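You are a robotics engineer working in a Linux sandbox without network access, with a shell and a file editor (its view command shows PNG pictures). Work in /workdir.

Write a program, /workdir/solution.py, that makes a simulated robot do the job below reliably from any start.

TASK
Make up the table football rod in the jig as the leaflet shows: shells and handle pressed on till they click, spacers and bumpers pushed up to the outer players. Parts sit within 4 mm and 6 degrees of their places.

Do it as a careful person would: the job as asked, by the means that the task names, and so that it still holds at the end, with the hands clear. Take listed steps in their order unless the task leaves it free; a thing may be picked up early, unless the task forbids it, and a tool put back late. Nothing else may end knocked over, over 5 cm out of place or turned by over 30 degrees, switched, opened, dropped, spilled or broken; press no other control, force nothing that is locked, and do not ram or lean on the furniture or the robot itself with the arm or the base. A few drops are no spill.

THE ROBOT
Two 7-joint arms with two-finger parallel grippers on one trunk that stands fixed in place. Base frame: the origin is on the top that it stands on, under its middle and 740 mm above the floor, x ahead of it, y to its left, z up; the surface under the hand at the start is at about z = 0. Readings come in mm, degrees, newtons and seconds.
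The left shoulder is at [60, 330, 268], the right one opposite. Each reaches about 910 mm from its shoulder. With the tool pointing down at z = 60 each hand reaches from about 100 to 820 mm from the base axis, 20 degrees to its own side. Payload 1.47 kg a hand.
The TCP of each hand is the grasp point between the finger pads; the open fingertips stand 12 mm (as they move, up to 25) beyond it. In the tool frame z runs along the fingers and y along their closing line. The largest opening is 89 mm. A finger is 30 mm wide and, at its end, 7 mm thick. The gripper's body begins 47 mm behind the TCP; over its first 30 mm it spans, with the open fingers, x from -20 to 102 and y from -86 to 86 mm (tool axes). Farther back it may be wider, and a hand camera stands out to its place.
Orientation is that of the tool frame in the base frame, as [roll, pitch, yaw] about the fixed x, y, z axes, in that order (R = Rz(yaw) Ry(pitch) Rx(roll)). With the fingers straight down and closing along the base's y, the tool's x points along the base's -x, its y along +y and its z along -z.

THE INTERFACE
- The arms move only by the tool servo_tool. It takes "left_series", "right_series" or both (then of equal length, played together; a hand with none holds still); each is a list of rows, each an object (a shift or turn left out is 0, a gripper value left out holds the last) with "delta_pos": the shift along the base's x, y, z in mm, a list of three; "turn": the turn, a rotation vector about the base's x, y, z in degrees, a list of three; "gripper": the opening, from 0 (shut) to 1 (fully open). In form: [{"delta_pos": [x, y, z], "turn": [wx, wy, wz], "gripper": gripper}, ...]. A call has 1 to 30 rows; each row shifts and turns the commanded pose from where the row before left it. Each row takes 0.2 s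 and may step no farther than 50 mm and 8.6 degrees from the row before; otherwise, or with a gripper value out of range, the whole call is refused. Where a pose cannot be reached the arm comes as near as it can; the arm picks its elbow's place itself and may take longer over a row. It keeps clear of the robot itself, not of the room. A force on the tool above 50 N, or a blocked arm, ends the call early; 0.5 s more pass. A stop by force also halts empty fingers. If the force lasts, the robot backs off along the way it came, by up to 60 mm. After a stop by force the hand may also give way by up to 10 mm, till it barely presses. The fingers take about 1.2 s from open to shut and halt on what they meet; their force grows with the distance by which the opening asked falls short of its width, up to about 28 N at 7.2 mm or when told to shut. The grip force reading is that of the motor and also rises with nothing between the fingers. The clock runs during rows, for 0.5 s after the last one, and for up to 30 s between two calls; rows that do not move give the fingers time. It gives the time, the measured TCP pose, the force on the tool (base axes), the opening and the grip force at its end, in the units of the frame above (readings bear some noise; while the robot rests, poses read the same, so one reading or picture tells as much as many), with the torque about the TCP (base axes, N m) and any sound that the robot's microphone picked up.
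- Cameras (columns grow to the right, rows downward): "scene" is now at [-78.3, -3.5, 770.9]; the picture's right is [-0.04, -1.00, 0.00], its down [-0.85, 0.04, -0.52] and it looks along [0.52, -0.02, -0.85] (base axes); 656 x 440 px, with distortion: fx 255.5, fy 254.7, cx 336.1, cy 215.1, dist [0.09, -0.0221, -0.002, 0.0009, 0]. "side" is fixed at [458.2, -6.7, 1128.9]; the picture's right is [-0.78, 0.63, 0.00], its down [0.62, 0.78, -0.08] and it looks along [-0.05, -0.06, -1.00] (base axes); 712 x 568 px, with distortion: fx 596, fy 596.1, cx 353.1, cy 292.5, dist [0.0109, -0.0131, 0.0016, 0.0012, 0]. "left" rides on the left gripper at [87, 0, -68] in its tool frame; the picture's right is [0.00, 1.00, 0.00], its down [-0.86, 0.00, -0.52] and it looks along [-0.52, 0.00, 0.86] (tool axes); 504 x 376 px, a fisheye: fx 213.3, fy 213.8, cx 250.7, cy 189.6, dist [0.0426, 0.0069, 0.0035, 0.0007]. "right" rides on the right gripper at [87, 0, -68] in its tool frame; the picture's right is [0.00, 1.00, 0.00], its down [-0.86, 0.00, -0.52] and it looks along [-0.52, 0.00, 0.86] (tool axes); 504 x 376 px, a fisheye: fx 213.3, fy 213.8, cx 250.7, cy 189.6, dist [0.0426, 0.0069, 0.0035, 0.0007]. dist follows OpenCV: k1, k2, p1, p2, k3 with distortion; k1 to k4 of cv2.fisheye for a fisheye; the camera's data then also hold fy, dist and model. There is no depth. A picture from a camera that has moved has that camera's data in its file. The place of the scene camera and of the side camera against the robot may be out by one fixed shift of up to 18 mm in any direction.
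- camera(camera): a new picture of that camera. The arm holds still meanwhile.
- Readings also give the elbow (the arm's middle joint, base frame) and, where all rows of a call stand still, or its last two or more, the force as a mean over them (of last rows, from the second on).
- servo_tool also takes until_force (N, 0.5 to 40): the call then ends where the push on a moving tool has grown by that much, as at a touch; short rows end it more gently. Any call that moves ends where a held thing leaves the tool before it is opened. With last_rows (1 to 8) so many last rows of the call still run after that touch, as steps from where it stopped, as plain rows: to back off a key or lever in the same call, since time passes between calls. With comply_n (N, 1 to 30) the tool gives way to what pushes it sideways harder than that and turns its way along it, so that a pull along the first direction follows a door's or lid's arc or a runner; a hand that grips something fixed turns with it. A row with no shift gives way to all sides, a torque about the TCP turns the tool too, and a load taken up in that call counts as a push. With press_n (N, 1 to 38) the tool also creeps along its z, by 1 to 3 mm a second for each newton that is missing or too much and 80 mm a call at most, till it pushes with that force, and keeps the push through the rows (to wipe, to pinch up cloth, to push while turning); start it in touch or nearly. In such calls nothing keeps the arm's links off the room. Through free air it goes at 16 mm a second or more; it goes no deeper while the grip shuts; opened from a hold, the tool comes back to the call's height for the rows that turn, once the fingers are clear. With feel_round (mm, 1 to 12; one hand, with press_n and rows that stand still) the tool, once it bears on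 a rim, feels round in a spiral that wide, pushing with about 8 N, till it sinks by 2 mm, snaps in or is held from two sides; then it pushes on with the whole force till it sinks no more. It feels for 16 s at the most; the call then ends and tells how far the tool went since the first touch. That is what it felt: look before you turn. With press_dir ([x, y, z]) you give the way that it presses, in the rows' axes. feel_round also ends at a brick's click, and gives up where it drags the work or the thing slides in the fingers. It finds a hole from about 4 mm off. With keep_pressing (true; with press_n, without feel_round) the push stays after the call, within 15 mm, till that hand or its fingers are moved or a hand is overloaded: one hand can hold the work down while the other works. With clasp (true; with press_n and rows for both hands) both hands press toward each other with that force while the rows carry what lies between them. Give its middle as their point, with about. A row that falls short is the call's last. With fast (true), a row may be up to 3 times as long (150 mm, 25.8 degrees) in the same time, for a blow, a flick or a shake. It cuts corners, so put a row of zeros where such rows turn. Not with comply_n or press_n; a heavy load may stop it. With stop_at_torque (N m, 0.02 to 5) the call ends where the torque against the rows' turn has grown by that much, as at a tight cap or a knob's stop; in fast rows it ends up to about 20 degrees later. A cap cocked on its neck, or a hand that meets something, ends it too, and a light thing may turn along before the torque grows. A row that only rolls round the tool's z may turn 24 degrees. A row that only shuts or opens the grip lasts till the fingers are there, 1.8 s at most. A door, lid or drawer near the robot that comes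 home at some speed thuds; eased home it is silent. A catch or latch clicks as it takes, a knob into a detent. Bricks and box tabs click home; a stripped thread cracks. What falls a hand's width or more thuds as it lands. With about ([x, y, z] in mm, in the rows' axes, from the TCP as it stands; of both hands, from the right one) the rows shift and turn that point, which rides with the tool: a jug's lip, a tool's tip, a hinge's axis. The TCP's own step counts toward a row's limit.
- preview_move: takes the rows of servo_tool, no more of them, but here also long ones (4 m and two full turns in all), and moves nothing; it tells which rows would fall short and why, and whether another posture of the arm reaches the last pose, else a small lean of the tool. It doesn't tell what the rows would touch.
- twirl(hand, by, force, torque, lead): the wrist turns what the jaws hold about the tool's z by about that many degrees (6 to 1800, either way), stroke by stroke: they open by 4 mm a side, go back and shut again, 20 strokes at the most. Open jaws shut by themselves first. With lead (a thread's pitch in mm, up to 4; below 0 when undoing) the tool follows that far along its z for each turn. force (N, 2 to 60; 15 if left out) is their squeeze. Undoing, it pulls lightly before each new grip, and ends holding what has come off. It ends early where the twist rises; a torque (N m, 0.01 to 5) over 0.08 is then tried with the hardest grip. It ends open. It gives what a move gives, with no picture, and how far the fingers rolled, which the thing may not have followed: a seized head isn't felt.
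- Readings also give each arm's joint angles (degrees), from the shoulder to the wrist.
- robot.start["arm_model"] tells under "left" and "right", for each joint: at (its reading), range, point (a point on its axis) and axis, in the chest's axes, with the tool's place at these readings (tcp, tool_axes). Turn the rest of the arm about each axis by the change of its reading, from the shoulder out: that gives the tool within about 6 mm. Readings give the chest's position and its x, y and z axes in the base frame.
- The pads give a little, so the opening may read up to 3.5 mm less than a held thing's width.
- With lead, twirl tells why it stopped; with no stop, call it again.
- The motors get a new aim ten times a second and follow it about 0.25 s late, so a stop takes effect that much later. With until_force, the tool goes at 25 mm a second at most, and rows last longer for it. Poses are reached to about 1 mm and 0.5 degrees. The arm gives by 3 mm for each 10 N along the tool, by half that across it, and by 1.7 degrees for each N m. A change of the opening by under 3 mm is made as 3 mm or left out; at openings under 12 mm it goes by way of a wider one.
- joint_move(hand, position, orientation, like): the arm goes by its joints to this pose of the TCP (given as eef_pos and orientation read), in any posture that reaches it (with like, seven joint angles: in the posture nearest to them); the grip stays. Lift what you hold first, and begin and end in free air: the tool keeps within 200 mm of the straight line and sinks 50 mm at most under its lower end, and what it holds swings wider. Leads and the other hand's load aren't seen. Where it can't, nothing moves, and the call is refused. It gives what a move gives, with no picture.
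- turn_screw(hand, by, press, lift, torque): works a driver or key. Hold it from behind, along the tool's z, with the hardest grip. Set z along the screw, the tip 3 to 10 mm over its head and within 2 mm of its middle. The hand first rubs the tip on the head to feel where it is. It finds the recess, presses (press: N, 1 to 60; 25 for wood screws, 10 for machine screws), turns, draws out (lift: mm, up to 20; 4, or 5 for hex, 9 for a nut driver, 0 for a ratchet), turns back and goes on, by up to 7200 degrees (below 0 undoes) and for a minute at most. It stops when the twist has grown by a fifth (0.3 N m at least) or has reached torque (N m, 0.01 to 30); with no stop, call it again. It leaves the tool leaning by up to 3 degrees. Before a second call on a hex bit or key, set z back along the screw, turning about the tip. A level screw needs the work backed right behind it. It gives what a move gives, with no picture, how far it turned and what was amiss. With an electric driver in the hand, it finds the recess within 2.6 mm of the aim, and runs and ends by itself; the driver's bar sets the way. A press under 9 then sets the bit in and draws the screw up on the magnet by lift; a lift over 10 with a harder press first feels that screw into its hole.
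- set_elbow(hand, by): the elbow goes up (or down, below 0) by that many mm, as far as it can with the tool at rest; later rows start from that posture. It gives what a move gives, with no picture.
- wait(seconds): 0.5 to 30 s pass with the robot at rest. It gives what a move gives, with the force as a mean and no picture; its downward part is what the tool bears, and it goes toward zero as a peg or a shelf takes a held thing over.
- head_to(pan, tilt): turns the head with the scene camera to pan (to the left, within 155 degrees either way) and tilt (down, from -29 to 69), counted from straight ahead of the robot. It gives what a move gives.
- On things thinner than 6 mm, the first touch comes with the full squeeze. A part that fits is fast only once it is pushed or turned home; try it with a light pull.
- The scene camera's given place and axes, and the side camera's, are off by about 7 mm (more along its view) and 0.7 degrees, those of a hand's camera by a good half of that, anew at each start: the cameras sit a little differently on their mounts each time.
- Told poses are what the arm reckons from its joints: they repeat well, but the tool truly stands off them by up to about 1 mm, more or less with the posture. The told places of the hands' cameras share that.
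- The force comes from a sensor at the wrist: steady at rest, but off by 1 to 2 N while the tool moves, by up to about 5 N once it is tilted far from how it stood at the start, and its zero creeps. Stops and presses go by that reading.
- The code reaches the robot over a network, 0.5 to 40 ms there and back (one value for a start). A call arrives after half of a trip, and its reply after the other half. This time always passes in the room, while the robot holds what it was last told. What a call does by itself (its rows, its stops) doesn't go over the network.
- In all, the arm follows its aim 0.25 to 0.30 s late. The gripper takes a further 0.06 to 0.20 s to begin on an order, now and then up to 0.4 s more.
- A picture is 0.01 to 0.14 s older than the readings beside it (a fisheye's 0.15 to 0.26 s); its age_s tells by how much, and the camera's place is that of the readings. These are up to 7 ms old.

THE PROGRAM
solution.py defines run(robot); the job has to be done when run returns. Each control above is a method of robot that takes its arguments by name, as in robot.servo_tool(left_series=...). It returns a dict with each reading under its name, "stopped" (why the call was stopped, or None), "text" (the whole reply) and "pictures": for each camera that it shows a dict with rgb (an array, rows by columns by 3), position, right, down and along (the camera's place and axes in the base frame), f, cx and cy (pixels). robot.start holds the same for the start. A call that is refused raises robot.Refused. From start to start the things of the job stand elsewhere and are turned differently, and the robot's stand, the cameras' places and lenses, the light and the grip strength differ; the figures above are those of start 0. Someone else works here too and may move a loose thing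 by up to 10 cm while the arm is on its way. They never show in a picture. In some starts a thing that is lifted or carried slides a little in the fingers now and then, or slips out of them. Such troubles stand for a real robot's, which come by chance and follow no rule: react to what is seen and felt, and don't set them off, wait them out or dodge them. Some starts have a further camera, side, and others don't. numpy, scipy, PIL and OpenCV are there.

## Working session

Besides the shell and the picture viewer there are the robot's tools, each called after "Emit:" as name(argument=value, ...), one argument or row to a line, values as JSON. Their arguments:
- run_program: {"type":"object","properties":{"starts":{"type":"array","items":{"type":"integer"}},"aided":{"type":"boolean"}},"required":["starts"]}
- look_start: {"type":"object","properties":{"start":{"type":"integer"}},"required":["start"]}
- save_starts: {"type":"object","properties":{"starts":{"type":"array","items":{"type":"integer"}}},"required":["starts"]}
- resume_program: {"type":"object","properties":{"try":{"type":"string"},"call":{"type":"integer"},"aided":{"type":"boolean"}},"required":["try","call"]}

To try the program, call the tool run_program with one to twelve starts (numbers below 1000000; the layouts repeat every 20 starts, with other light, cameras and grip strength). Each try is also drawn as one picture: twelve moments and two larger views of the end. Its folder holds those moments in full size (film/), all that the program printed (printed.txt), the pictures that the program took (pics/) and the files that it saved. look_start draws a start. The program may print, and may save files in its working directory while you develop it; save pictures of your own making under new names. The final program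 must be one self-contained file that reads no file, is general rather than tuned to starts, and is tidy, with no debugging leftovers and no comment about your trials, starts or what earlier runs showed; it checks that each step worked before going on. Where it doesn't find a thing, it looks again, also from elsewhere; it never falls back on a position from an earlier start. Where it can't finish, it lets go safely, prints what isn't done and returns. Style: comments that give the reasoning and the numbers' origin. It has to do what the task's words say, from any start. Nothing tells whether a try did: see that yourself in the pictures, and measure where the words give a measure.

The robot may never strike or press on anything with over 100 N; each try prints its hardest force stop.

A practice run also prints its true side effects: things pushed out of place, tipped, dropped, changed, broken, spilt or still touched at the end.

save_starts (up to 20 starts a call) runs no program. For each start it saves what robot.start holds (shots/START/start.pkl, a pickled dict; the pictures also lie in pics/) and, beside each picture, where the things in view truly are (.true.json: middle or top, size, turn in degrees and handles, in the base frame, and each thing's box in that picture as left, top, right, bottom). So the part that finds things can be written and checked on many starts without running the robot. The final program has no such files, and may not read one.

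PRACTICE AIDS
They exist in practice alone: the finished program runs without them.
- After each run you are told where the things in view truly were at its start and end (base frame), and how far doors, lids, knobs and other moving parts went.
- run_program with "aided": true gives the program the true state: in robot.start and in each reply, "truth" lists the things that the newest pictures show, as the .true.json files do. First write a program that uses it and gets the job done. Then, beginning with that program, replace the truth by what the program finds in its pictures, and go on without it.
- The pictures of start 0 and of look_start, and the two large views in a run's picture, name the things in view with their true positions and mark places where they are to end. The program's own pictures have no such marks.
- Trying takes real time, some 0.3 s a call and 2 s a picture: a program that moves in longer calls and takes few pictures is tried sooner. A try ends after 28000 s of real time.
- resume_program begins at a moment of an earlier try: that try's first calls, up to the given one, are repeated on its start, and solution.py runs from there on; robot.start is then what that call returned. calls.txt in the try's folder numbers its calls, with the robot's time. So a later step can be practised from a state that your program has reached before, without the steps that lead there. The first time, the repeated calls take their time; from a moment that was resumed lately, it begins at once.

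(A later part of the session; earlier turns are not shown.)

```bash
cd /workdir; ls runs | tail -5; free -m; cat /sys/fs/cgroup/memory.events 2>/dev/null
```

```text
040_start143
040_start145
040_start149
040_start150
040_start217
               total        used        free      shared  buff/cache   available
Mem:            3984         316        3732          13         119        3668
Swap:              0           0           0
```

```bash
cd /workdir; cat src/a_head.py src/b_shapes.py
```

```text
"""Make up the table football rod in its jig.

The leaflet's order: three back shells into the nests (heads away from the robot), the rod into
their grooves (collars astride the middle player, long end to the right), three front shells
pressed on, two spacers, two bumpers, the handle.

Everything is found with the two hand cameras, whose mounts are first calibrated on the jig's
screws. Holds and ways are chosen against a model of what stands on the top. Each step is checked by
sight, touch or sound. After any setback the hands let go, whatever is unaccounted for is looked for
anew, and the work goes on from the first step that is not done.

Lengths are in mm, angles in degrees, forces in N; a pose is a 4 x 4 matrix.
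"""
from collections import namedtuple
from contextlib import suppress
from copy import copy
from functools import cached_property, lru_cache, partial
from itertools import islice, product
from typing import NamedTuple

import cv2
import numpy as np
from scipy.ndimage import gaussian_filter
from scipy.optimize import linear_sum_assignment
from scipy.spatial.transform import Rotation

X, Y, Z = np.eye(3)
norm, inv = np.linalg.norm, np.linalg.inv


class Trouble(Exception):
    """A step went otherwise than planned; it may be tried again after a new look."""


class FellShort(Trouble):
    """An arm did not get to its aim, without having touched anything."""


def best(choices):
    """The tuple whose first member is the greatest."""
    return max(choices, key=lambda choice: choice[0])


def cheapest_first(choices):
    """Tuples in the order of their first member, a cost; an infinite cost rules one out."""
    return sorted((c for c in choices if c[0] < np.inf), key=lambda choice: choice[0])


# ------------------------------------------------------------------------------------ poses

def shift(v):
    pose = np.eye(4)
    pose[:3, 3] = v
    return pose


def turn(v):
    pose = np.eye(4)
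    pose[:3, :3] = cv2.Rodrigues(np.radians(np.asarray(v, float)))[0]
    return pose


def nudged(pose, by):
    """A pose after a shift and a turn, six numbers, in its own axes."""
    return pose @ shift(by[:3]) @ turn(by[3:])


def place(pose):
    return pose[:3, 3]


def carry(pose, points):
    """Points given in the pose's own frame, in the frame around it."""
    return np.asarray(points, float) @ pose[:3, :3].T + pose[:3, 3]


def turn_between(a, b):
    """The rotation vector, in base axes, that takes pose a to pose b."""
    return Rotation.from_matrix(b[:3, :3] @ a[:3, :3].T).as_rotvec(degrees=True)


def near(a, b, mm, degrees):
    return norm(place(a) - place(b)) <= mm and norm(turn_between(a, b)) <= degrees


def unit(v):
    return v / (norm(v, axis=-1, keepdims=True) + 1e-12)


def bearing(v):
    return np.degrees(np.arctan2(v[1], v[0]))


def angle(a, b):
    return np.degrees(np.arccos(np.clip(unit(a) @ unit(b), -1, 1)))


def wrap(a):
    return (a + 180) % 360 - 180


def flat(x, y, z, yaw):
    """A level pose."""
    return shift([x, y, z]) @ turn(yaw * Z)


def tool_pose(at, twist, pitch=0):
    """Fingers down at a point, the camera's side toward the bearing `twist`.

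    A positive pitch swings the fingertips toward the camera's side.
    """
    return shift(at) @ turn(twist * Z) @ turn(180 * X) @ turn(pitch * Y)


# ----------------------------------------------------------------------------------- shapes
# The parts' dimensions are measured in rectified close-up pictures and by the jaws' opening.

COLOURS = ["green", "blue", "red", "tan", "brown", "brass", "white", "black"]

Solid = namedtuple("Solid", "colour middle half axis")      # a box, or a cylinder about axis


def span(extent):
    """An extent is (from, to), or one number that stands for as much to either side."""
    return (-extent, extent) if np.isscalar(extent) else extent


def box(colour, x, y, z):
    ends = np.array([span(x), span(y), span(z)], float)
    return Solid(colour, ends.mean(1), abs(ends[:, 1] - ends[:, 0]) / 2, None)


def drum(colour, middle, axis, diameter, length):
    half = np.full(3, diameter / 2)
    half[axis] = length / 2
    return Solid(colour, np.array(middle, float), half, axis)


def lattice(extents, pitch, most=99):
    """Points about a pitch apart that fill the extents, with at most so many along each."""
    steps = [np.linspace(a, b, min(most, int(np.ceil(abs(b - a) / pitch)) + 1)) for a, b in extents]
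    return np.stack(np.meshgrid(*steps, indexing="ij"), -1).reshape(-1, len(extents))


def skin(solids, pitch):
    """Points spread over the solids' surfaces."""
    clouds = []
    for solid in solids:
        points = lattice([span(h) for h in solid.half], pitch)
        points = points[(abs(points) > solid.half - 1e-6).any(1)]
        if solid.axis is not None:
            across = np.arange(3) != solid.axis
            over = np.maximum(1, norm(points[:, across], axis=1) / solid.half[across][0])
            points[:, across] /= over[:, None]
        clouds.append(points + solid.middle)
    return np.vstack(clouds)


def distance(solids, points):
    """How far each point is from the nearest solid; below zero inside it."""
    least = np.full(len(points), np.inf)
    for solid in solids:
        off = abs(points - solid.middle)
        out = off - solid.half
        if solid.axis is not None:
            across = np.arange(3) != solid.axis
            out = np.c_[out[:, solid.axis], norm(off[:, across], axis=1) - solid.half[across][0]]
        least = np.minimum(least, norm(np.maximum(out, 0), axis=1) + np.minimum(out.max(1), 0))
    return least


def cast(solids, eye, rays):
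    """For each ray, the index of the first solid that it meets (-1 for none) and how far."""
    depths = []
    rays = np.where(abs(rays) < 1e-9, 1e-9, rays)
    for solid in solids:
        start = eye - solid.middle
        a, b = (-solid.half - start) / rays, (solid.half - start) / rays
        enter, leave = np.minimum(a, b).max(-1), np.maximum(a, b).min(-1)
        if solid.axis is not None:
            across = np.arange(3) != solid.axis
            s, r = start[across], rays[..., across]
            square = (r * r).sum(-1)
            nearest = -(r @ s) / square
            chord = nearest ** 2 - (s @ s - solid.half[across][0] ** 2) / square
            chord = np.sqrt(np.maximum(chord, 0))
            enter, leave = np.maximum(enter, nearest - chord), np.minimum(leave, nearest + chord)
        depths.append(np.where((enter < leave) & (enter > 0), enter, np.inf))
    depth = np.min(depths, 0)
    return np.where(np.isfinite(depth), np.argmin(depths, 0), -1), depth


def outline(solid, eye):
    """Points, about 2 mm apart, on a solid's edges and silhouette, and the lines' directions."""
    axes, lines, points, directions = np.eye(3), [], [], []
    if solid.axis is None:
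        for i, s, t in product(range(3), (-1, 1), (-1, 1)):
            lines.append((i, (s * axes[i - 1] + t * axes[i - 2]) * solid.half))
    else:
        i, radius = solid.axis, solid.half[solid.axis - 1]
        to_eye = (eye - solid.middle) * (1 - axes[i])
        cosine = min(1, radius / (norm(to_eye) + 1e-9))
        aside = np.cross(axes[i], unit(to_eye)) * np.sqrt(1 - cosine ** 2)
        a = np.linspace(0, 2 * np.pi, int(np.pi * radius), endpoint=False)[:, None]
        spokes = np.cos(a) * axes[i - 1] + np.sin(a) * axes[i - 2]
        for s in (-1, 1):
            lines.append((i, radius * (cosine * unit(to_eye) + s * aside)))
            points.append(radius * spokes + s * solid.half[i] * axes[i])
            directions.append(np.cross(axes[i], spokes))
    for i, offset in lines:
        along = lattice([span(max(0, solid.half[i] - 1.5))], 2, 20)     # corners are rounded
        points.append(offset + along * axes[i])
        directions.append(np.tile(axes[i], (len(along), 1)))
    return np.vstack(points) + solid.middle, np.vstack(directions)


def patch(colour, x, y, z, mirrored=False, pitch=5):
    """A level rectangle where a colour is to be seen or, with 'no ' before its name, not."""
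    points = lattice([span(x), span(y), (z, z)], pitch, 6)
    return colour, np.vstack([points, points * [1, -1, 1]]) if mirrored else points


class Model:
    """A kind of thing: its solids, and the patches of colour by which it is found."""

    def __init__(self, name, solids, patches=()):
        self.name, self.solids = name, solids
        corners = [s.middle + side * s.half for s in solids for side in (-1, 1)]
        self.half = np.ptp(corners, axis=0) / 2
        self.middle = np.min(corners, axis=0) + self.half
        self.paint = np.array([COLOURS.index(s.colour) if s.colour else -1 for s in solids])
        if patches:
            self.probes = np.vstack([points for _, points in patches])
            counts = [len(points) for _, points in patches]
            self.colour = np.repeat([COLOURS.index(c.split()[-1]) for c, _ in patches], counts)
            self.absent = np.repeat([c.startswith("no ") for c, _ in patches], counts)
            self.weight = np.repeat(1 / np.array(counts), counts) / len(counts)

    @cached_property
    def skin(self):
        return skin(self.solids, 6)

    @cached_property
    def facets(self):
        """Points of the coloured outer surface, with their normals and colours."""
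        points = skin([s for s in self.solids if s.colour], 2 + self.half[0] ** 0.25)
        points = points[distance(self.solids, points) > -0.1]
        slopes = np.transpose([distance(self.solids, points + e) - distance(self.solids, points - e)
                               for e in np.eye(3) / 2])
        outer = norm(slopes, axis=1) > 0.4          # not where two solids abut
        owner = np.argmin([distance([s], points) for s in self.solids], 0)
        return points[outer], unit(slopes[outer]), self.paint[owner[outer]]


Thing = namedtuple("Thing", "model pose")

# A shell's x runs from foot to head; z = 0 is its underside as it goes into the jig.
SHELL_THICK = 14
SHELL_BODY = [box("black", (-56.2, -44), 11.7, (0, 13.7)),
              box("white", (-23, -2.8), 12.9, (0, 13.6))]
SHELL_LOOK = [
    patch("blue", (0, 12), 12, 14), patch("blue", (28, 31), 12, 14),
    patch("white", (-20, -6), 9, 14), patch("blue", (-39, -27), 5, 12),
    patch("tan", (39, 52), 6, 14), patch("black", (-54, -47), 8, 14),
    patch("no blue", (-40, 30), (22, 22), 7, True)]
BACK = Model("back shell", SHELL_BODY + [
    box("blue", (-44, -23), 8, (4, 13.7)), box("blue", (-2.8, 8), 15.7, (0, 13.6)),
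    box("blue", (8, 22), 15.7, (0, 7.5)), box("blue", (22, 33), 15.7, (0, 14)),
    drum("tan", [45.5, 0, 7.3], 2, 23, 12.5), drum("white", [45.5, 0, 16], 2, 5.4, 4),
    drum("white", [-13, 0, 16.3], 2, 5.4, 4.6)], SHELL_LOOK)
FRONT = Model("front shell", SHELL_BODY + [
    box("blue", (-44, -23), 7.8, (0, 10)), box("blue", (-2.8, 33), 15.7, (0, 13.6)),
    drum("tan", [45.7, 0, 6], 2, 23, 10.8), drum("tan", [45.6, 0, 12.7], 2, 18, 2.6),
    box("white", (16.5, 24.2), 13.8, (13.6, 14.4))], SHELL_LOOK)

# The rod's x runs toward its short end, from midway between the collars.
ROD_SHORT, ROD_LONG = 235, 300
ROD = Model("rod", [
    drum(None, [(ROD_SHORT - ROD_LONG) / 2, 0, 0], 0, 14, ROD_SHORT + ROD_LONG),
    drum("brass", [-21.6, 0, 0], 0, 21.2, 6.4), drum("brass", [21.6, 0, 0], 0, 21.2, 6.4)], [
    patch("brass", (-23, -21), 7, 6), patch("brass", (21, 23), 7, 6),
    patch("no brass", (-12, 12), 5, 4),
    patch("no brass", (-23, 23), (15, 15), 0, True),
    patch("white", (35, 225), 2, 4), patch("white", (-290, -35), 2, 4),
    patch("no green", (130, 228), 3, 0), patch("no green", (-293, -195), 3, 0),
    patch("green", (180, 240), (13, 13), 0, True), patch("green", (-305, -200), (13, 13), 0, True)])


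def sleeve(name, colour, *sections):
    """A part that goes on the rod, as (from, to, diameter) along x, the way it is pushed on."""
    h, r = sections[-1][1], max(d for _, _, d in sections) / 2
    return Model(name, [drum(colour, (a + b) / 2 * X, 0, d, b - a) for a, b, d in sections], [
        patch(colour, h - 2.5, (0.6 * r, 0.75 * r), 0.6 * r),
        patch(colour, h - 2.5, (-0.75 * r, -0.6 * r), 0.6 * r),
        patch(colour, h - 2.5, 0.3 * r, r), patch("no " + colour, h, (r + 3, r + 5), 0, True),
        patch("no " + colour, (h + 4.5, h + 7.5), (8, r - 2), 0.5 * r, True),
        patch("no " + colour, (-h - 7.5, -h - 4.5), (8, r - 2), 0.5 * r, True)])


SPACER = sleeve("spacer", "white", (-5.5, 5.5, 25))
BUMPER = sleeve("bumper", "black", (-12.2, 12.2, 29.2))
HANDLE = sleeve("handle", "red", (-47.1, -42, 26), (-42, 2.3, 33.4), (2.3, 47.1, 31.2))
LENGTH = {SPACER: 12, BUMPER: 26, HANDLE: 95}       # with the rounded edges, which pictures miss
SHELLS, RINGS, SLEEVES = (BACK, FRONT), (SPACER, BUMPER), (SPACER, BUMPER, HANDLE)


def akin(model):
    return SHELLS if model in SHELLS else (model,)


# These look nearly the same when turned over, but for one spot: the pin on the head is greyer
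# than what is round it, the stripe lighter, the bore darker. The weights on the log ratios of red,
# green and blue make each spot read about 2.5.
Mark = namedtuple("Mark", "at facing weights turned_over")
SHELL_OVER = shift(SHELL_THICK * Z) @ turn(180 * X)
MARKS = {BACK: Mark([45.5, 0, 17], Z, [-5, 0, 5], SHELL_OVER),
         FRONT: Mark([20.4, 0, 14], Z, [2, 0, 0], SHELL_OVER),
         HANDLE: Mark([47, 0, 0], X, [-2.5, 0, 0], turn(180 * Z))}

# The jig's x points away from the robot, from the middle of the middle nest.
NESTS = (-150, 0, 150)
NEST_FLOOR, NEST_WALL = 24, 32
ROD_SEAT = flat(15, 0, NEST_FLOOR + SHELL_THICK, 90)
PLAYER_SIDE = 150 + 16                  # the outer players' outer faces
SCREWS = np.array([[x, y, 13.2] for x in (-55, 55) for y in (-75, 75)])
JIG = Model("jig", [box(None, 70, 175, (0, 12))] + [
    box(None, 66, (n - 20.5, n + 20.5), (12, NEST_FLOOR)) for n in NESTS] + [
    box(None, (end * x, end * 66), (n + a, n + b), (12, NEST_WALL))
    for n, end in product(NESTS, (-1, 1))
    for x, a, b in ((36, -20.5, -12.5), (58, -12.5, 12.5), (36, 12.5, 20.5))], [
    patch("tan", 62, (30, 120), 12, True, 25), patch("brown", 60, 15, 26, False, 15),
    patch("brown", 60, (135, 165), 26, True, 15), patch("green", 60, (182, 186), 10, True, 25),
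    patch("no tan", (78, 80), 160, 12), patch("green", (-80, -78), 160, 12)])

# The things that are only to be kept clear of have their length along y, like the jig.
GROOVE_FLOOR, ROD_ON_REST = 10, 30
BATTEN = Model("batten", [box(None, 22, 190, (0, 12))], [
    patch("brown", (13, 19), (55, 185), 12, True), patch("brown", (-19, -13), (55, 185), 12, True),
    patch("green", (27, 27), (20, 185), 8, True), patch("green", (-27, -27), (20, 185), 8, True),
    patch("green", 16, (196, 200), 8, True), patch("no white", 3, (60, 90), 12, True)])
REST = Model("rod rest", [box(None, 20, 150, (0, 11)), box(None, 20, (128, 150), (0, 31)),
                          box(None, 20, (-150, -128), (0, 31))], [
    patch("brown", (13, 17), (20, 146), 10, True), patch("brown", (-17, -13), (20, 146), 10, True),
    patch("green", (25, 25), (20, 146), 6, True), patch("green", (-25, -25), (20, 146), 6, True),
    patch("green", 17, (158, 175), 10, True)])
# The leaflet is an A3 sheet that leans back by 28 degrees from its foot, which is at x = 0.
LEAFLET_RISE = np.tan(np.radians(62))
LEAFLET = Model("leaflet", [
    box(None, (z / LEAFLET_RISE, 193), 210, (z, z + 12)) for z in range(0, 264, 12)], [
    patch("white", (3, 3), (20, 200), 3 * LEAFLET_RISE, True),
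    patch("no white", (-8, -4), (20, 200), 0, True),
    patch("white", (25, 25), (20, 200), 25 * LEAFLET_RISE, True),
    patch("white", (12, 12), (195, 205), 12 * LEAFLET_RISE, True),
    patch("green", (12, 12), (217, 227), 12 * LEAFLET_RISE, True)])

# The jig is screwed down, so the top's edges, and the walls behind two of them, are in its frame.
TOP = [box(None, (-325, 522), (-672, 595), 1000)]
WALLS = Model("walls", [box(None, (522, 700), 850, (0, 900)),
                        box(None, 700, (-850, -672), (0, 900))])

# The robot's own feet: the camera pole with its plate, and the two arms' columns with the room
# that preview_move insists on round them.
STAND = Model("stand", [
    drum(None, [60, y, height / 2], 2, diameter, height) for y in (-330, 330)
    for diameter, height in ((170, 90), (148, 320))] + [
    drum(None, [0, 0, 40], 2, 92, 80), box(None, (-40, 68), 27, (80, 104)),
    box(None, 20, 20, (0, 700))])
```

```bash
cd /workdir; cat src/c_vision.py
```

```text
# ------------------------------------------------------------------------------------- hand
# Sizes beyond those in the robot's description are measured in the cameras' pictures of the hands.

FULLY_OPEN = 89
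FINGER_HALF = 15
# The hand camera in the tool frame, as its pictures' data give it.
CAMERA = shift([86.6, 0, -67.9]) @ turn([-24.39, -24.39, 87.55])


def tip_length(opening):
    """How far the fingertips stand beyond the TCP (measured by touching the table)."""
    return np.interp(opening, [0, 16, 32, 45, 60, 89], [24.5, 25.2, 25, 23.5, 21, 12.5])


def fingers(opening):
    """The fingers in the tool frame: 7 mm thick over the last 10 mm, 14 mm above."""
    gap, tip = opening / 2, tip_length(opening)
    return [box(None, FINGER_HALF + wider, (s * gap, s * (gap + thick)), (tip - a, tip - b))
            for s in (-1, 1) for wider, thick, a, b in ((0, 7, 0, 10), (1, 14, 10, 45))]


def palm(opening):
    """The knuckles and the palm in the tool frame."""
    gap, tip = opening / 2, tip_length(opening)
    return [box(None, 22, 56, (-80, -46)), box(None, 36, 54, (-175, -80))] + [
        box(None, 12, (s * gap, s * (gap + out)), (tip - a, tip - b))
        for s in (-1, 1) for out, a, b in ((26, 45, 58), (52 - opening / 9, 58, 90))]


HAND_FITTINGS = [box(None, (76, 110), 16, (-100, -62)), box(None, (36, 76), 8, (-125, -88)),
                 box(None, (-60, -30), 18, (-122, -78))]        # camera, its bracket, plug


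# ----------------------------------------------------------------------------------- seeing

def ramp(value, zero, one):
    return np.clip((value - zero) / (one - zero), 0, 1)


def sample(image, uv):
    uv = uv.astype(np.float32)
    return cv2.remap(image, uv[..., 0], uv[..., 1], cv2.INTER_LINEAR)


class View:
    """A hand camera's picture: its geometry, and how much each pixel is of each colour."""

    def __init__(self, picture, tool, opening, mount):
        self.tool, self.opening = tool, opening
        self.focal = np.array([picture["f"], picture["fy"]])
        self.centre = np.array([picture["cx"], picture["cy"]])
        self.lens = np.r_[np.array(picture["dist"])[::-1], 1]
        self.balance(picture["rgb"].astype(np.float32) + 4)
        self.set_mount(mount)
        self.mask_hand()

    def balance(self, rgb):
        """Take out the colour cast, by scaling the green top to red 0.82, green 1, blue 0.72."""
        r, g, b = cv2.GaussianBlur(rgb, (0, 0), 1).transpose(2, 0, 1)
        self.top = (g * g > 1.3 * r * b) & (g > 0.98 * r) & (g > b) & (g > 25)
        seen = np.median(rgb[self.top], 0) if self.top.sum() > 500 else np.array([84, 102, 74])
        self.rgb = rgb * np.float32([0.82, 1, 0.72] / seen)

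    @cached_property
    def tone(self):
        """The picture less its grain; the root lets edges in the shade count, too."""
        return np.sqrt(cv2.GaussianBlur(self.rgb, (0, 0), 0.6))

    @cached_property
    def colours(self):
        """The bounds on hue, saturation and value enclose each material's pixels, lit or shaded.

        The top is the reference for the local brightness. Half precision saves memory.
        """
        smooth = cv2.GaussianBlur(self.rgb, (0, 0), 0.6)
        hue, sat, value = cv2.cvtColor(smooth, cv2.COLOR_RGB2HSV).transpose(2, 0, 1)

        def spread(image):
            return cv2.blur(cv2.blur(image.astype(np.float32), (101, 101)), (101, 101)) + 0.02

        def about(middle, width):
            return ramp(abs(wrap(hue - middle)), width + 6, width)

        value = value * spread(self.top) / spread(self.top * value)
        warm = about(26, 22)
        return np.stack([
            about(99, 28) * ramp(sat, 0.1, 0.17),
            about(222, 22) * ramp(sat, 0.3, 0.45),
            about(0, 9) * ramp(sat, 0.42, 0.55),
            warm * ramp(sat, 0.2, 0.3) * ramp(value, 0.9, 1.3),
            warm * ramp(sat, 0.12, 0.2) * ramp(value, 1.5, 1.15),
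            about(40, 8) * ramp(sat, 0.42, 0.6),
            ramp(sat, 0.24, 0.15) * ramp(value, 0.6, 1.1),
            ramp(sat, 0.5, 0.3) * ramp(value, 0.55, 0.3)], -1).astype(np.float16)

    @cached_property
    def shaded(self):
        """The colours as they count on a part's sides, too, where tan looks brown."""
        shaded = self.colours.copy()
        shaded[..., COLOURS.index("tan")] += 0.4 * shaded[..., COLOURS.index("brown")]
        return shaded

    def set_mount(self, mount):
        """The mount's error is a shift and a turn in the camera's own axes."""
        self.camera = self.tool @ CAMERA @ shift(mount[:3]) @ turn(mount[3:])
        self.eye = place(self.camera)

    def mask_hand(self):
        """Mark the pixels that show neither the hand itself nor the rim round the fisheye."""
        rows, columns = self.rgb.shape[:2]
        uv = np.stack(np.meshgrid(np.arange(0.5, columns, 2), np.arange(0.5, rows, 2)), -1)
        hit, _ = cast(fingers(self.opening) + palm(self.opening),
                      carry(inv(self.tool), self.eye), self.rays(uv) @ self.tool[:3, :3])
        clear = (hit < 0) & (norm(uv - self.centre, axis=-1) < 0.49 * columns)
        self.clear = cv2.resize(clear.astype(np.float32), (columns, rows))
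        self.clear[[0, -1]] = self.clear[:, [0, -1]] = 0
        self.well_clear = cv2.erode(self.clear, np.ones((9, 9)))

    def project(self, points):
        q = (points - self.eye) @ self.camera[:3, :3]
        aside = np.hypot(q[..., 0], q[..., 1]) + 1e-9
        theta = np.arctan2(aside, q[..., 2])
        scale = theta * np.polyval(self.lens, theta ** 2) / aside
        return q[..., :2] * scale[..., None] * self.focal + self.centre

    def pixels(self, points):
        limit = np.array(self.clear.shape[::-1]) - 1
        return np.moveaxis(np.clip(np.rint(self.project(points)), 0, limit).astype(int), -1, 0)

    def rays(self, uv):
        m = (uv - self.centre) / self.focal
        theta = bent = norm(m, axis=-1, keepdims=True) + 1e-9
        for _ in range(8):
            theta = bent / np.polyval(self.lens, theta ** 2)
        return np.concatenate([m / bent * np.sin(theta), np.cos(theta)], -1) @ self.camera[:3, :3].T


def colours_at(views, points):
    """How much each point is of each colour. Steep views count most: less hides from them."""
    total = np.full(points.shape[:-1] + (len(COLOURS),), 0.3e-6, np.float32)
    weights = np.full(points.shape[:-1], 1e-6, np.float32)
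    for view in views:
        u, v = view.pixels(points)
        weight = view.well_clear[v, u] * unit(view.eye - points)[..., 2].astype(np.float32) ** 12
        total += weight[..., None] * view.colours[v, u]
        weights += weight
    return total / weights[..., None]


def likeness(model, views, poses):
    """For each pose, the share (0 to 1) of the model's patches that look as they should."""
    seen = colours_at(views, np.array([carry(pose, model.probes) for pose in poses]))
    seen = seen[:, np.arange(len(model.probes)), model.colour]
    return np.where(model.absent, 1 - seen, seen) @ model.weight


def coverage(model, views, poses):
    """For each pose, the model's area in the views that has its colour, and its whole area."""
    points, normals, paint = model.facets
    poses = np.array(poses)
    axes = poses[:, :3, :3].transpose(0, 2, 1)
    points, normals = points @ axes + poses[:, None, :3, 3], normals @ axes
    right = whole = 1e-6
    for view in views:
        u, v = view.pixels(points)
        area = np.maximum(0, (normals * unit(view.eye - points)).sum(-1)) * view.clear[v, u]
        right, whole = right + (area * view.shaded[v, u, paint]).sum(1), whole + area.sum(1)
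    return right, whole


def gain(model, views, poses):
    """How well each pose explains the views; unlike likeness, for a thing that is any way up.

    Area of the wrong colour counts against a pose, but less, as something may be hiding it.
    """
    right, whole = coverage(model, views, poses)
    return right - 0.4 * whole


def presence(thing, views):
    """The share of a thing's coloured surface that the views bear out; 1 if it is out of sight."""
    right, whole = coverage(thing.model, views, [thing.pose])
    return right[0] / whole[0]


def polish(score, pose, scatter, rounds=8):
    """The best pose nearby and its score, by narrowing a cloud of poses onto its best members."""
    noise = np.random.default_rng(0).normal(size=(rounds, 64, 6))
    mean, scatter = np.zeros(6), np.array(scatter, float)
    for draws in noise:
        trials = mean + scatter * draws
        elite = trials[np.argsort(-score([nudged(pose, t) for t in trials]))[:12]]
        mean, scatter = elite.mean(0), 0.4 * scatter + 0.6 * elite.std(0)
    return nudged(pose, mean), score([nudged(pose, mean)])[0]


def shell_kind(pose, views):
    """A front shell has a white stripe where a back shell has its groove."""
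    _, stripe = patch("white", (20, 22), 10, SHELL_THICK)
    white = colours_at(views, carry(pose, stripe))[:, COLOURS.index("white")]
    return FRONT if white.mean() > 0.3 else BACK


class Survey:
    """Pictures of the whole top, searched for a model by sliding its patches over a plan view."""

    CELL = 2.5
    AREA = ((-40, 760), (-860, 860))        # what the arms can reach, and a rim

    def __init__(self, views):
        self.views, self.plans = views, {}
        axes = [np.arange(a, b, self.CELL) for a, b in self.AREA]
        self.ground = np.stack(np.meshgrid(*axes, [0], indexing="ij"), -1)[:, :, 0]

    def distance(self, solids, pose):
        """How far each cell is from solids, at the height of their origin."""
        points = carry(inv(pose), self.ground + (pose[2, 3] + 1) * Z)
        return distance(solids, points.reshape(-1, 3)).reshape(points.shape[:2])

    def find(self, model, z, yaws, most, where=True):
        """Up to so many poses, their origins at height z in given cells, and their likeness."""
        level = 14 if z + model.probes[:, 2].mean() < 20 else 30
        if level not in self.plans:
            self.plans[level] = np.moveaxis(colours_at(self.views, self.ground + level * Z), -1, 0)
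        rim = int(norm(model.probes[:, :2], axis=1).max() / self.CELL) + 1
        plan = np.pad(self.plans[level], ((0, 0), (rim, rim), (rim, rim)), constant_values=0.3)
        rows, columns = self.ground.shape[:2]
        # A patch that must not have its colour counts against a cell where it has.
        weights = np.float32(np.where(model.absent, -model.weight, model.weight))
        peak, peak_yaw = np.full((rows, columns), -1.0), np.zeros((rows, columns))
        for yaw in yaws:
            cells = np.rint(carry(turn(yaw * Z), model.probes) / self.CELL).astype(int) + rim
            score = np.zeros((rows, columns), np.float32)
            for (i, j, _), colour, weight in zip(cells, model.colour, weights):
                score += weight * plan[colour, i:i + rows, j:j + columns]
            peak_yaw[score > peak] = yaw
            peak = np.maximum(peak, score)
        peak, found = np.where(where, peak, -1), []
        while len(found) < most + 2 and peak.max() > 0:
            cell = np.unravel_index(peak.argmax(), peak.shape)
            pose = shift(self.ground[cell] + z * Z) @ turn(peak_yaw[cell] * Z)
            found.append(polish(partial(likeness, model, self.views), pose,
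                                [3, 3, 0, 0, 0, (yaws[1] - yaws[0]) / 2]))
            peak[self.distance(model.solids, pose) < 12] = -1
        return sorted(found, key=lambda hit: -hit[1])[:most]


def find_edges(model, pose, view, reach):
    """Match the model's visible colour borders to the picture, within `reach` pixels.

    Returns the model's points, the pixels found, the borders' normals and a weight for each.
    """
    eye = carry(inv(pose), view.eye)
    colour = np.r_[model.paint, -1]
    lines = [outline(solid, eye) for solid in model.solids]
    owner = np.repeat(np.arange(len(lines)), [len(points) for points, _ in lines])
    points, directions = (np.vstack(column) for column in zip(*lines))
    uv = view.project(carry(pose, points))
    normal = unit(view.project(carry(pose, points + 0.3 * directions)) - uv)[:, ::-1] * [1, -1]
    (behind, depth_behind), (ahead, depth_ahead) = (
        cast(model.solids, eye, view.rays(uv + s * normal) @ pose[:3, :3]) for s in (-0.4, 0.4))
    swap = ahead == owner
    normal[swap] *= -1
    keep = ((swap | (behind == owner)) & (colour[behind] != colour[ahead]) & (colour[owner] >= 0)
            & (abs(np.where(swap, depth_ahead, depth_behind) - norm(points - eye, axis=1)) < 6))
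    for s in (-2.5, 2.5):
        keep &= sample(view.clear, (uv + s * normal)[None])[0] > 0.9
    points, uv, normal, own = points[keep], uv[keep], normal[keep], colour[owner[keep]]
    if not len(points):
        return points, uv, normal, np.zeros(0)

    # The border is the steepest step that has the solid's colour inside it and another outside.
    offsets = np.arange(-reach - 2, reach + 2.1, 0.25)
    across = uv[:, None] + offsets[:, None] * normal[:, None]
    tone, share = sample(view.tone, across), np.zeros(across.shape[:2])
    for c in set(own):
        share[own == c] = sample(view.colours[..., c].astype(np.float32), across[own == c])
    step = norm(tone[:, 11:-5] - tone[:, 5:-11], axis=-1)
    fitting = share[:, :-16] * (1 - share[:, 16:])
    offsets = offsets[8:-8]
    at = (step * (0.1 + ramp(fitting, 0, 0.4)) * (1 - 0.4 * (offsets / reach) ** 2)).argmax(1)
    each = np.arange(len(points))
    weight = ramp(fitting[each, at], 0.05, 0.3) * ramp(step[each, at], 0.03, 0.1)
    return points, uv + offsets[at, None] * normal, normal, weight * (abs(offsets[at]) < reach)


def refine(misses, x, trust):
    """Gauss-Newton steps that shrink the misses. Each number in x is expected within 1 of 0."""
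    for _ in range(5):
        miss, steps = misses(x), np.eye(len(x))
        slope = np.array([misses(x + 0.01 * e) - miss for e in steps]) / 0.01
        weighted = slope * trust(miss)
        x = x - np.linalg.solve(weighted @ slope.T + steps, weighted @ miss + x)
    return x


def fit(model, pose, views, doubt, reaches=(8, 5, 3, 3)):
    """Fit a model's edges. `doubt` is how far each shift and turn, in its own axes, may be off.

    Returns the pose and the share of the edges that were then found where they belong.
    """
    def misses(x):
        at = nudged(pose, x * doubt)
        return np.concatenate([((view.project(carry(at, points)) - uv) * normal).sum(1)
                               for view, (points, uv, normal, _) in zip(views, edges)])

    x = np.zeros(6)
    for reach in reaches:
        edges = [find_edges(model, nudged(pose, x * doubt), view, reach) for view in views]
        weight = np.concatenate([e[3] for e in edges])
        if weight.sum() < 6:
            return pose, 0.0
        x = refine(misses, x, lambda miss: weight / (1 + (4 * miss / reach) ** 2))
    return nudged(pose, x * doubt), np.mean((weight > 0.3) & (abs(misses(x)) < 1.6))


def heart(model, about, views, known):
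    """The point near `about`, outside the known things, where all views show the model's colour."""
    steps = np.arange(-84, 85, 3)
    grid = np.stack(np.meshgrid(about[0] + steps, about[1] + steps, np.arange(2, 70, 3.0)), -1)
    points, shares = grid.reshape(-1, 3), []
    for view in views:
        u, v = view.pixels(points)
        seen = view.colours[v, u, model.colour[0]].astype(np.float32)
        shares.append(np.where(view.well_clear[v, u], seen, 0.6))
    share = np.prod(shares, 0) * (np.max(shares, 0) > 0.6)
    for other, pose in known:
        live = np.flatnonzero(share)
        share[live] *= distance(other.solids, carry(inv(pose), points[live])) > 4
    return points[gaussian_filter(share.reshape(grid.shape[:3]), 2.5, mode="constant").argmax()]


def marked(mark, pose, views):
    """Above zero if the views that face a mark's place show the mark, below zero if they don't."""
    ring = [carry(turn(a * mark.facing), 9.5 * Y) for a in range(0, 360, 30)]
    points, evidence = carry(pose, mark.at + np.vstack([0 * Y, ring])), 0
    for view in views:
        u, v = view.pixels(points)
        light = np.log(sample(view.rgb, view.project(points)[None])[0] + 0.01) @ mark.weights
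        facing = unit(view.eye - points[0]) @ pose[:3, :3] @ mark.facing * view.clear[v, u].min()
        evidence += max(0, facing - 0.1) * (ramp(light[0] - np.median(light), 0, 2) - 0.5)
    return evidence


def locate(part, view):
    """Where exactly a part lies; None unless it still is about where it was seen."""
    model, pose = part
    # It has kept its height, and a groove or a rest keeps a round part's heading.
    doubt = np.array([[5, 5, 0.3], [0.3, 0.3, 0.4 if model in RINGS or model is ROD else 4]])
    doubt = (doubt @ pose[:3, :3] ** 2).ravel()
    scatter = 0.8 * doubt * (doubt > 1)
    starts = [polish(partial(gain, model, [view]), pose, scatter)[0]]
    if pose[2, 2] > 0.95:
        pose, score = polish(partial(likeness, model, [view]), pose, scatter)
        if score < 0.6 or (model in SHELLS and shell_kind(pose, [view]) is not model):
            return None
    pose, share = max((fit(model, start, [view], doubt) for start in starts + [pose]),
                      key=lambda hit: hit[1])
    # One view shows few of a part's edges well. Beyond 15 mm or degrees the hold needs replanning.
    turned_over = model in MARKS and marked(MARKS[model], pose, [view]) < -0.25
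    return pose if share > 0.3 and near(pose, part.pose, 15, 15) and not turned_over else None


def make_out(model, guess, views, known):
    """The part, any way up, that lies near a guess among known things; None if none fits.

    A shell comes out as the other kind if it shows that kind's mark.
    """
    def reading(kind, pose, doubt):
        pose, share = fit(kind, pose, views, doubt, (10, 6, 4, 3, 3))
        evidence = 3 * marked(MARKS[kind], pose, views) if kind in MARKS else 0
        return share + evidence + 0.3 * (kind is model), share, Thing(kind, pose)

    def consider(pose, doubt, odds=1):
        twins = [pose, pose @ MARKS[model].turned_over] if model in MARKS else [pose]
        _, share, part = best(reading(kind, twin, doubt) for kind in akin(model) for twin in twins)
        # No part can reach into the top or into a known thing, nor be the same as one.
        core = carry(part.pose, model.facets[0] - 2 * model.facets[1])
        sunk = np.mean(np.min([distance(m.solids, carry(inv(p), core)) for m, p in known]
                              + [core[:, 2]], 0) < 0)
        if share > 0.45 and presence(part, views) > 0.5 and sunk < 0.1:
            found.append((odds * share * score([part.pose])[0], part))

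    # Start from the guess and from each way up that the part can lie, at its best heading.
    found, starts, score = [], [guess], partial(gain, model, views)
    if model is not ROD:
        ways_up = [turn(roll * X) @ shift([-15, 0, -7]) for roll in range(0, 360, 90)]
        at = heart(model, place(guess), views, known)
        for way_up in ways_up if model in SHELLS else [np.eye(4), turn(90 * Y)]:
            poses = [flat(*at, yaw) @ way_up for yaw in range(0, 360, 10)]
            starts.append(poses[score(poses).argmax()])
    scatter = np.array([1, 1, 1, 3 * (model in SHELLS), *[15 / model.half[0] ** 0.5] * 2])
    for pose in starts:
        for size in (6, 2.5):
            pose, _ = polish(score, pose, size * scatter)
        consider(pose, 2 * scatter)
    if found and model in RINGS:    # a ring's outline tells little of its tilt: favour lying still
        x, y, _ = place(best(found)[1].pose)
        consider(shift([x, y, LENGTH[model] / 2]) @ turn(90 * Y), [0, 2, 2, 0, 0, 0], 1.5)
        for yaw in range(0, 180, 20):
            consider(flat(x, y, model.half[2], yaw), [2, 2, 0, 0, 0, 10], 1.5)
    return best(found)[1] if found else None


def find_screw(view, at, reach):
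    """The pixel of the screw head, a grey 8 mm disc on the orange board, near a point; or None."""
    cell, half = 0.25, 6.5
    steps = np.arange(-reach - half, reach + half + cell / 2, cell)
    grid = np.stack(np.meshgrid(steps, steps, [0], indexing="ij"), -1)[:, :, 0]
    uv = view.project(at + grid)
    rgb, clear = sample(view.rgb, uv), sample(view.clear, uv)
    n, middle = int(half / cell), len(steps) // 2
    disc = norm(grid[middle - n:middle + n + 1, middle - n:middle + n + 1], axis=-1) < 4
    grey = np.clip((rgb[..., 2] + 0.04) / (rgb[..., 0] + 0.04), 0, 0.9)
    match = cv2.matchTemplate(grey, cv2.GaussianBlur(np.float32(disc), (0, 0), 2),
                              cv2.TM_CCOEFF_NORMED)
    match[cv2.erode(clear, np.ones((2 * n + 1, 2 * n + 1)))[n:-n, n:-n] < 0.9] = 0
    i, j = np.unravel_index(match.argmax(), match.shape)
    return uv[i + n, j + n] if match[i, j] > 0.78 else None


def calibrate(views, jig):
    """The camera's mount and the jig's pose that make all views agree on the jig's screws."""
    # The mount may be off by as much as its specification says; then the jig's x, y, z and yaw.
    doubt = np.array([4, 4, 5, 0.5, 0.5, 0.5, 20, 20, 0, 5])

    def screws(x):
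        for view in views:
            view.set_mount((x * doubt)[:6])
        return carry(jig @ flat(*(x * doubt)[6:]), SCREWS)

    def misses(x):
        at = screws(x)
        return np.concatenate([(view.project(at[i]) - uv) / noise for view, i, uv, noise in seen])

    x = np.zeros(10)
    for reach in (18, 4):       # mm: what the mount's error can add up to, then what is left of it
        # A screw's pixel is good to about 0.25, the hand's place to about 0.3 mm.
        seen = [(view, i, find_screw(view, screw, reach),
                 np.hypot(0.25, 0.3 * view.focal[0] / norm(view.eye - screw)))
                for i, screw in enumerate(screws(x)) for view in views]
        seen = [s for s in seen if s[2] is not None]
        if len(seen) < 12:
            raise Trouble("too few of the jig's screws are to be seen")
        for scale in (30, 8, 2):
            x = refine(misses, x, lambda miss: 1 / (1 + (miss / scale) ** 2))
    if np.median(abs(misses(x))) > 1.5:
        raise Trouble("the views of the jig's screws do not agree")
    return (x * doubt)[:6], jig @ flat(*(x * doubt)[6:])
```

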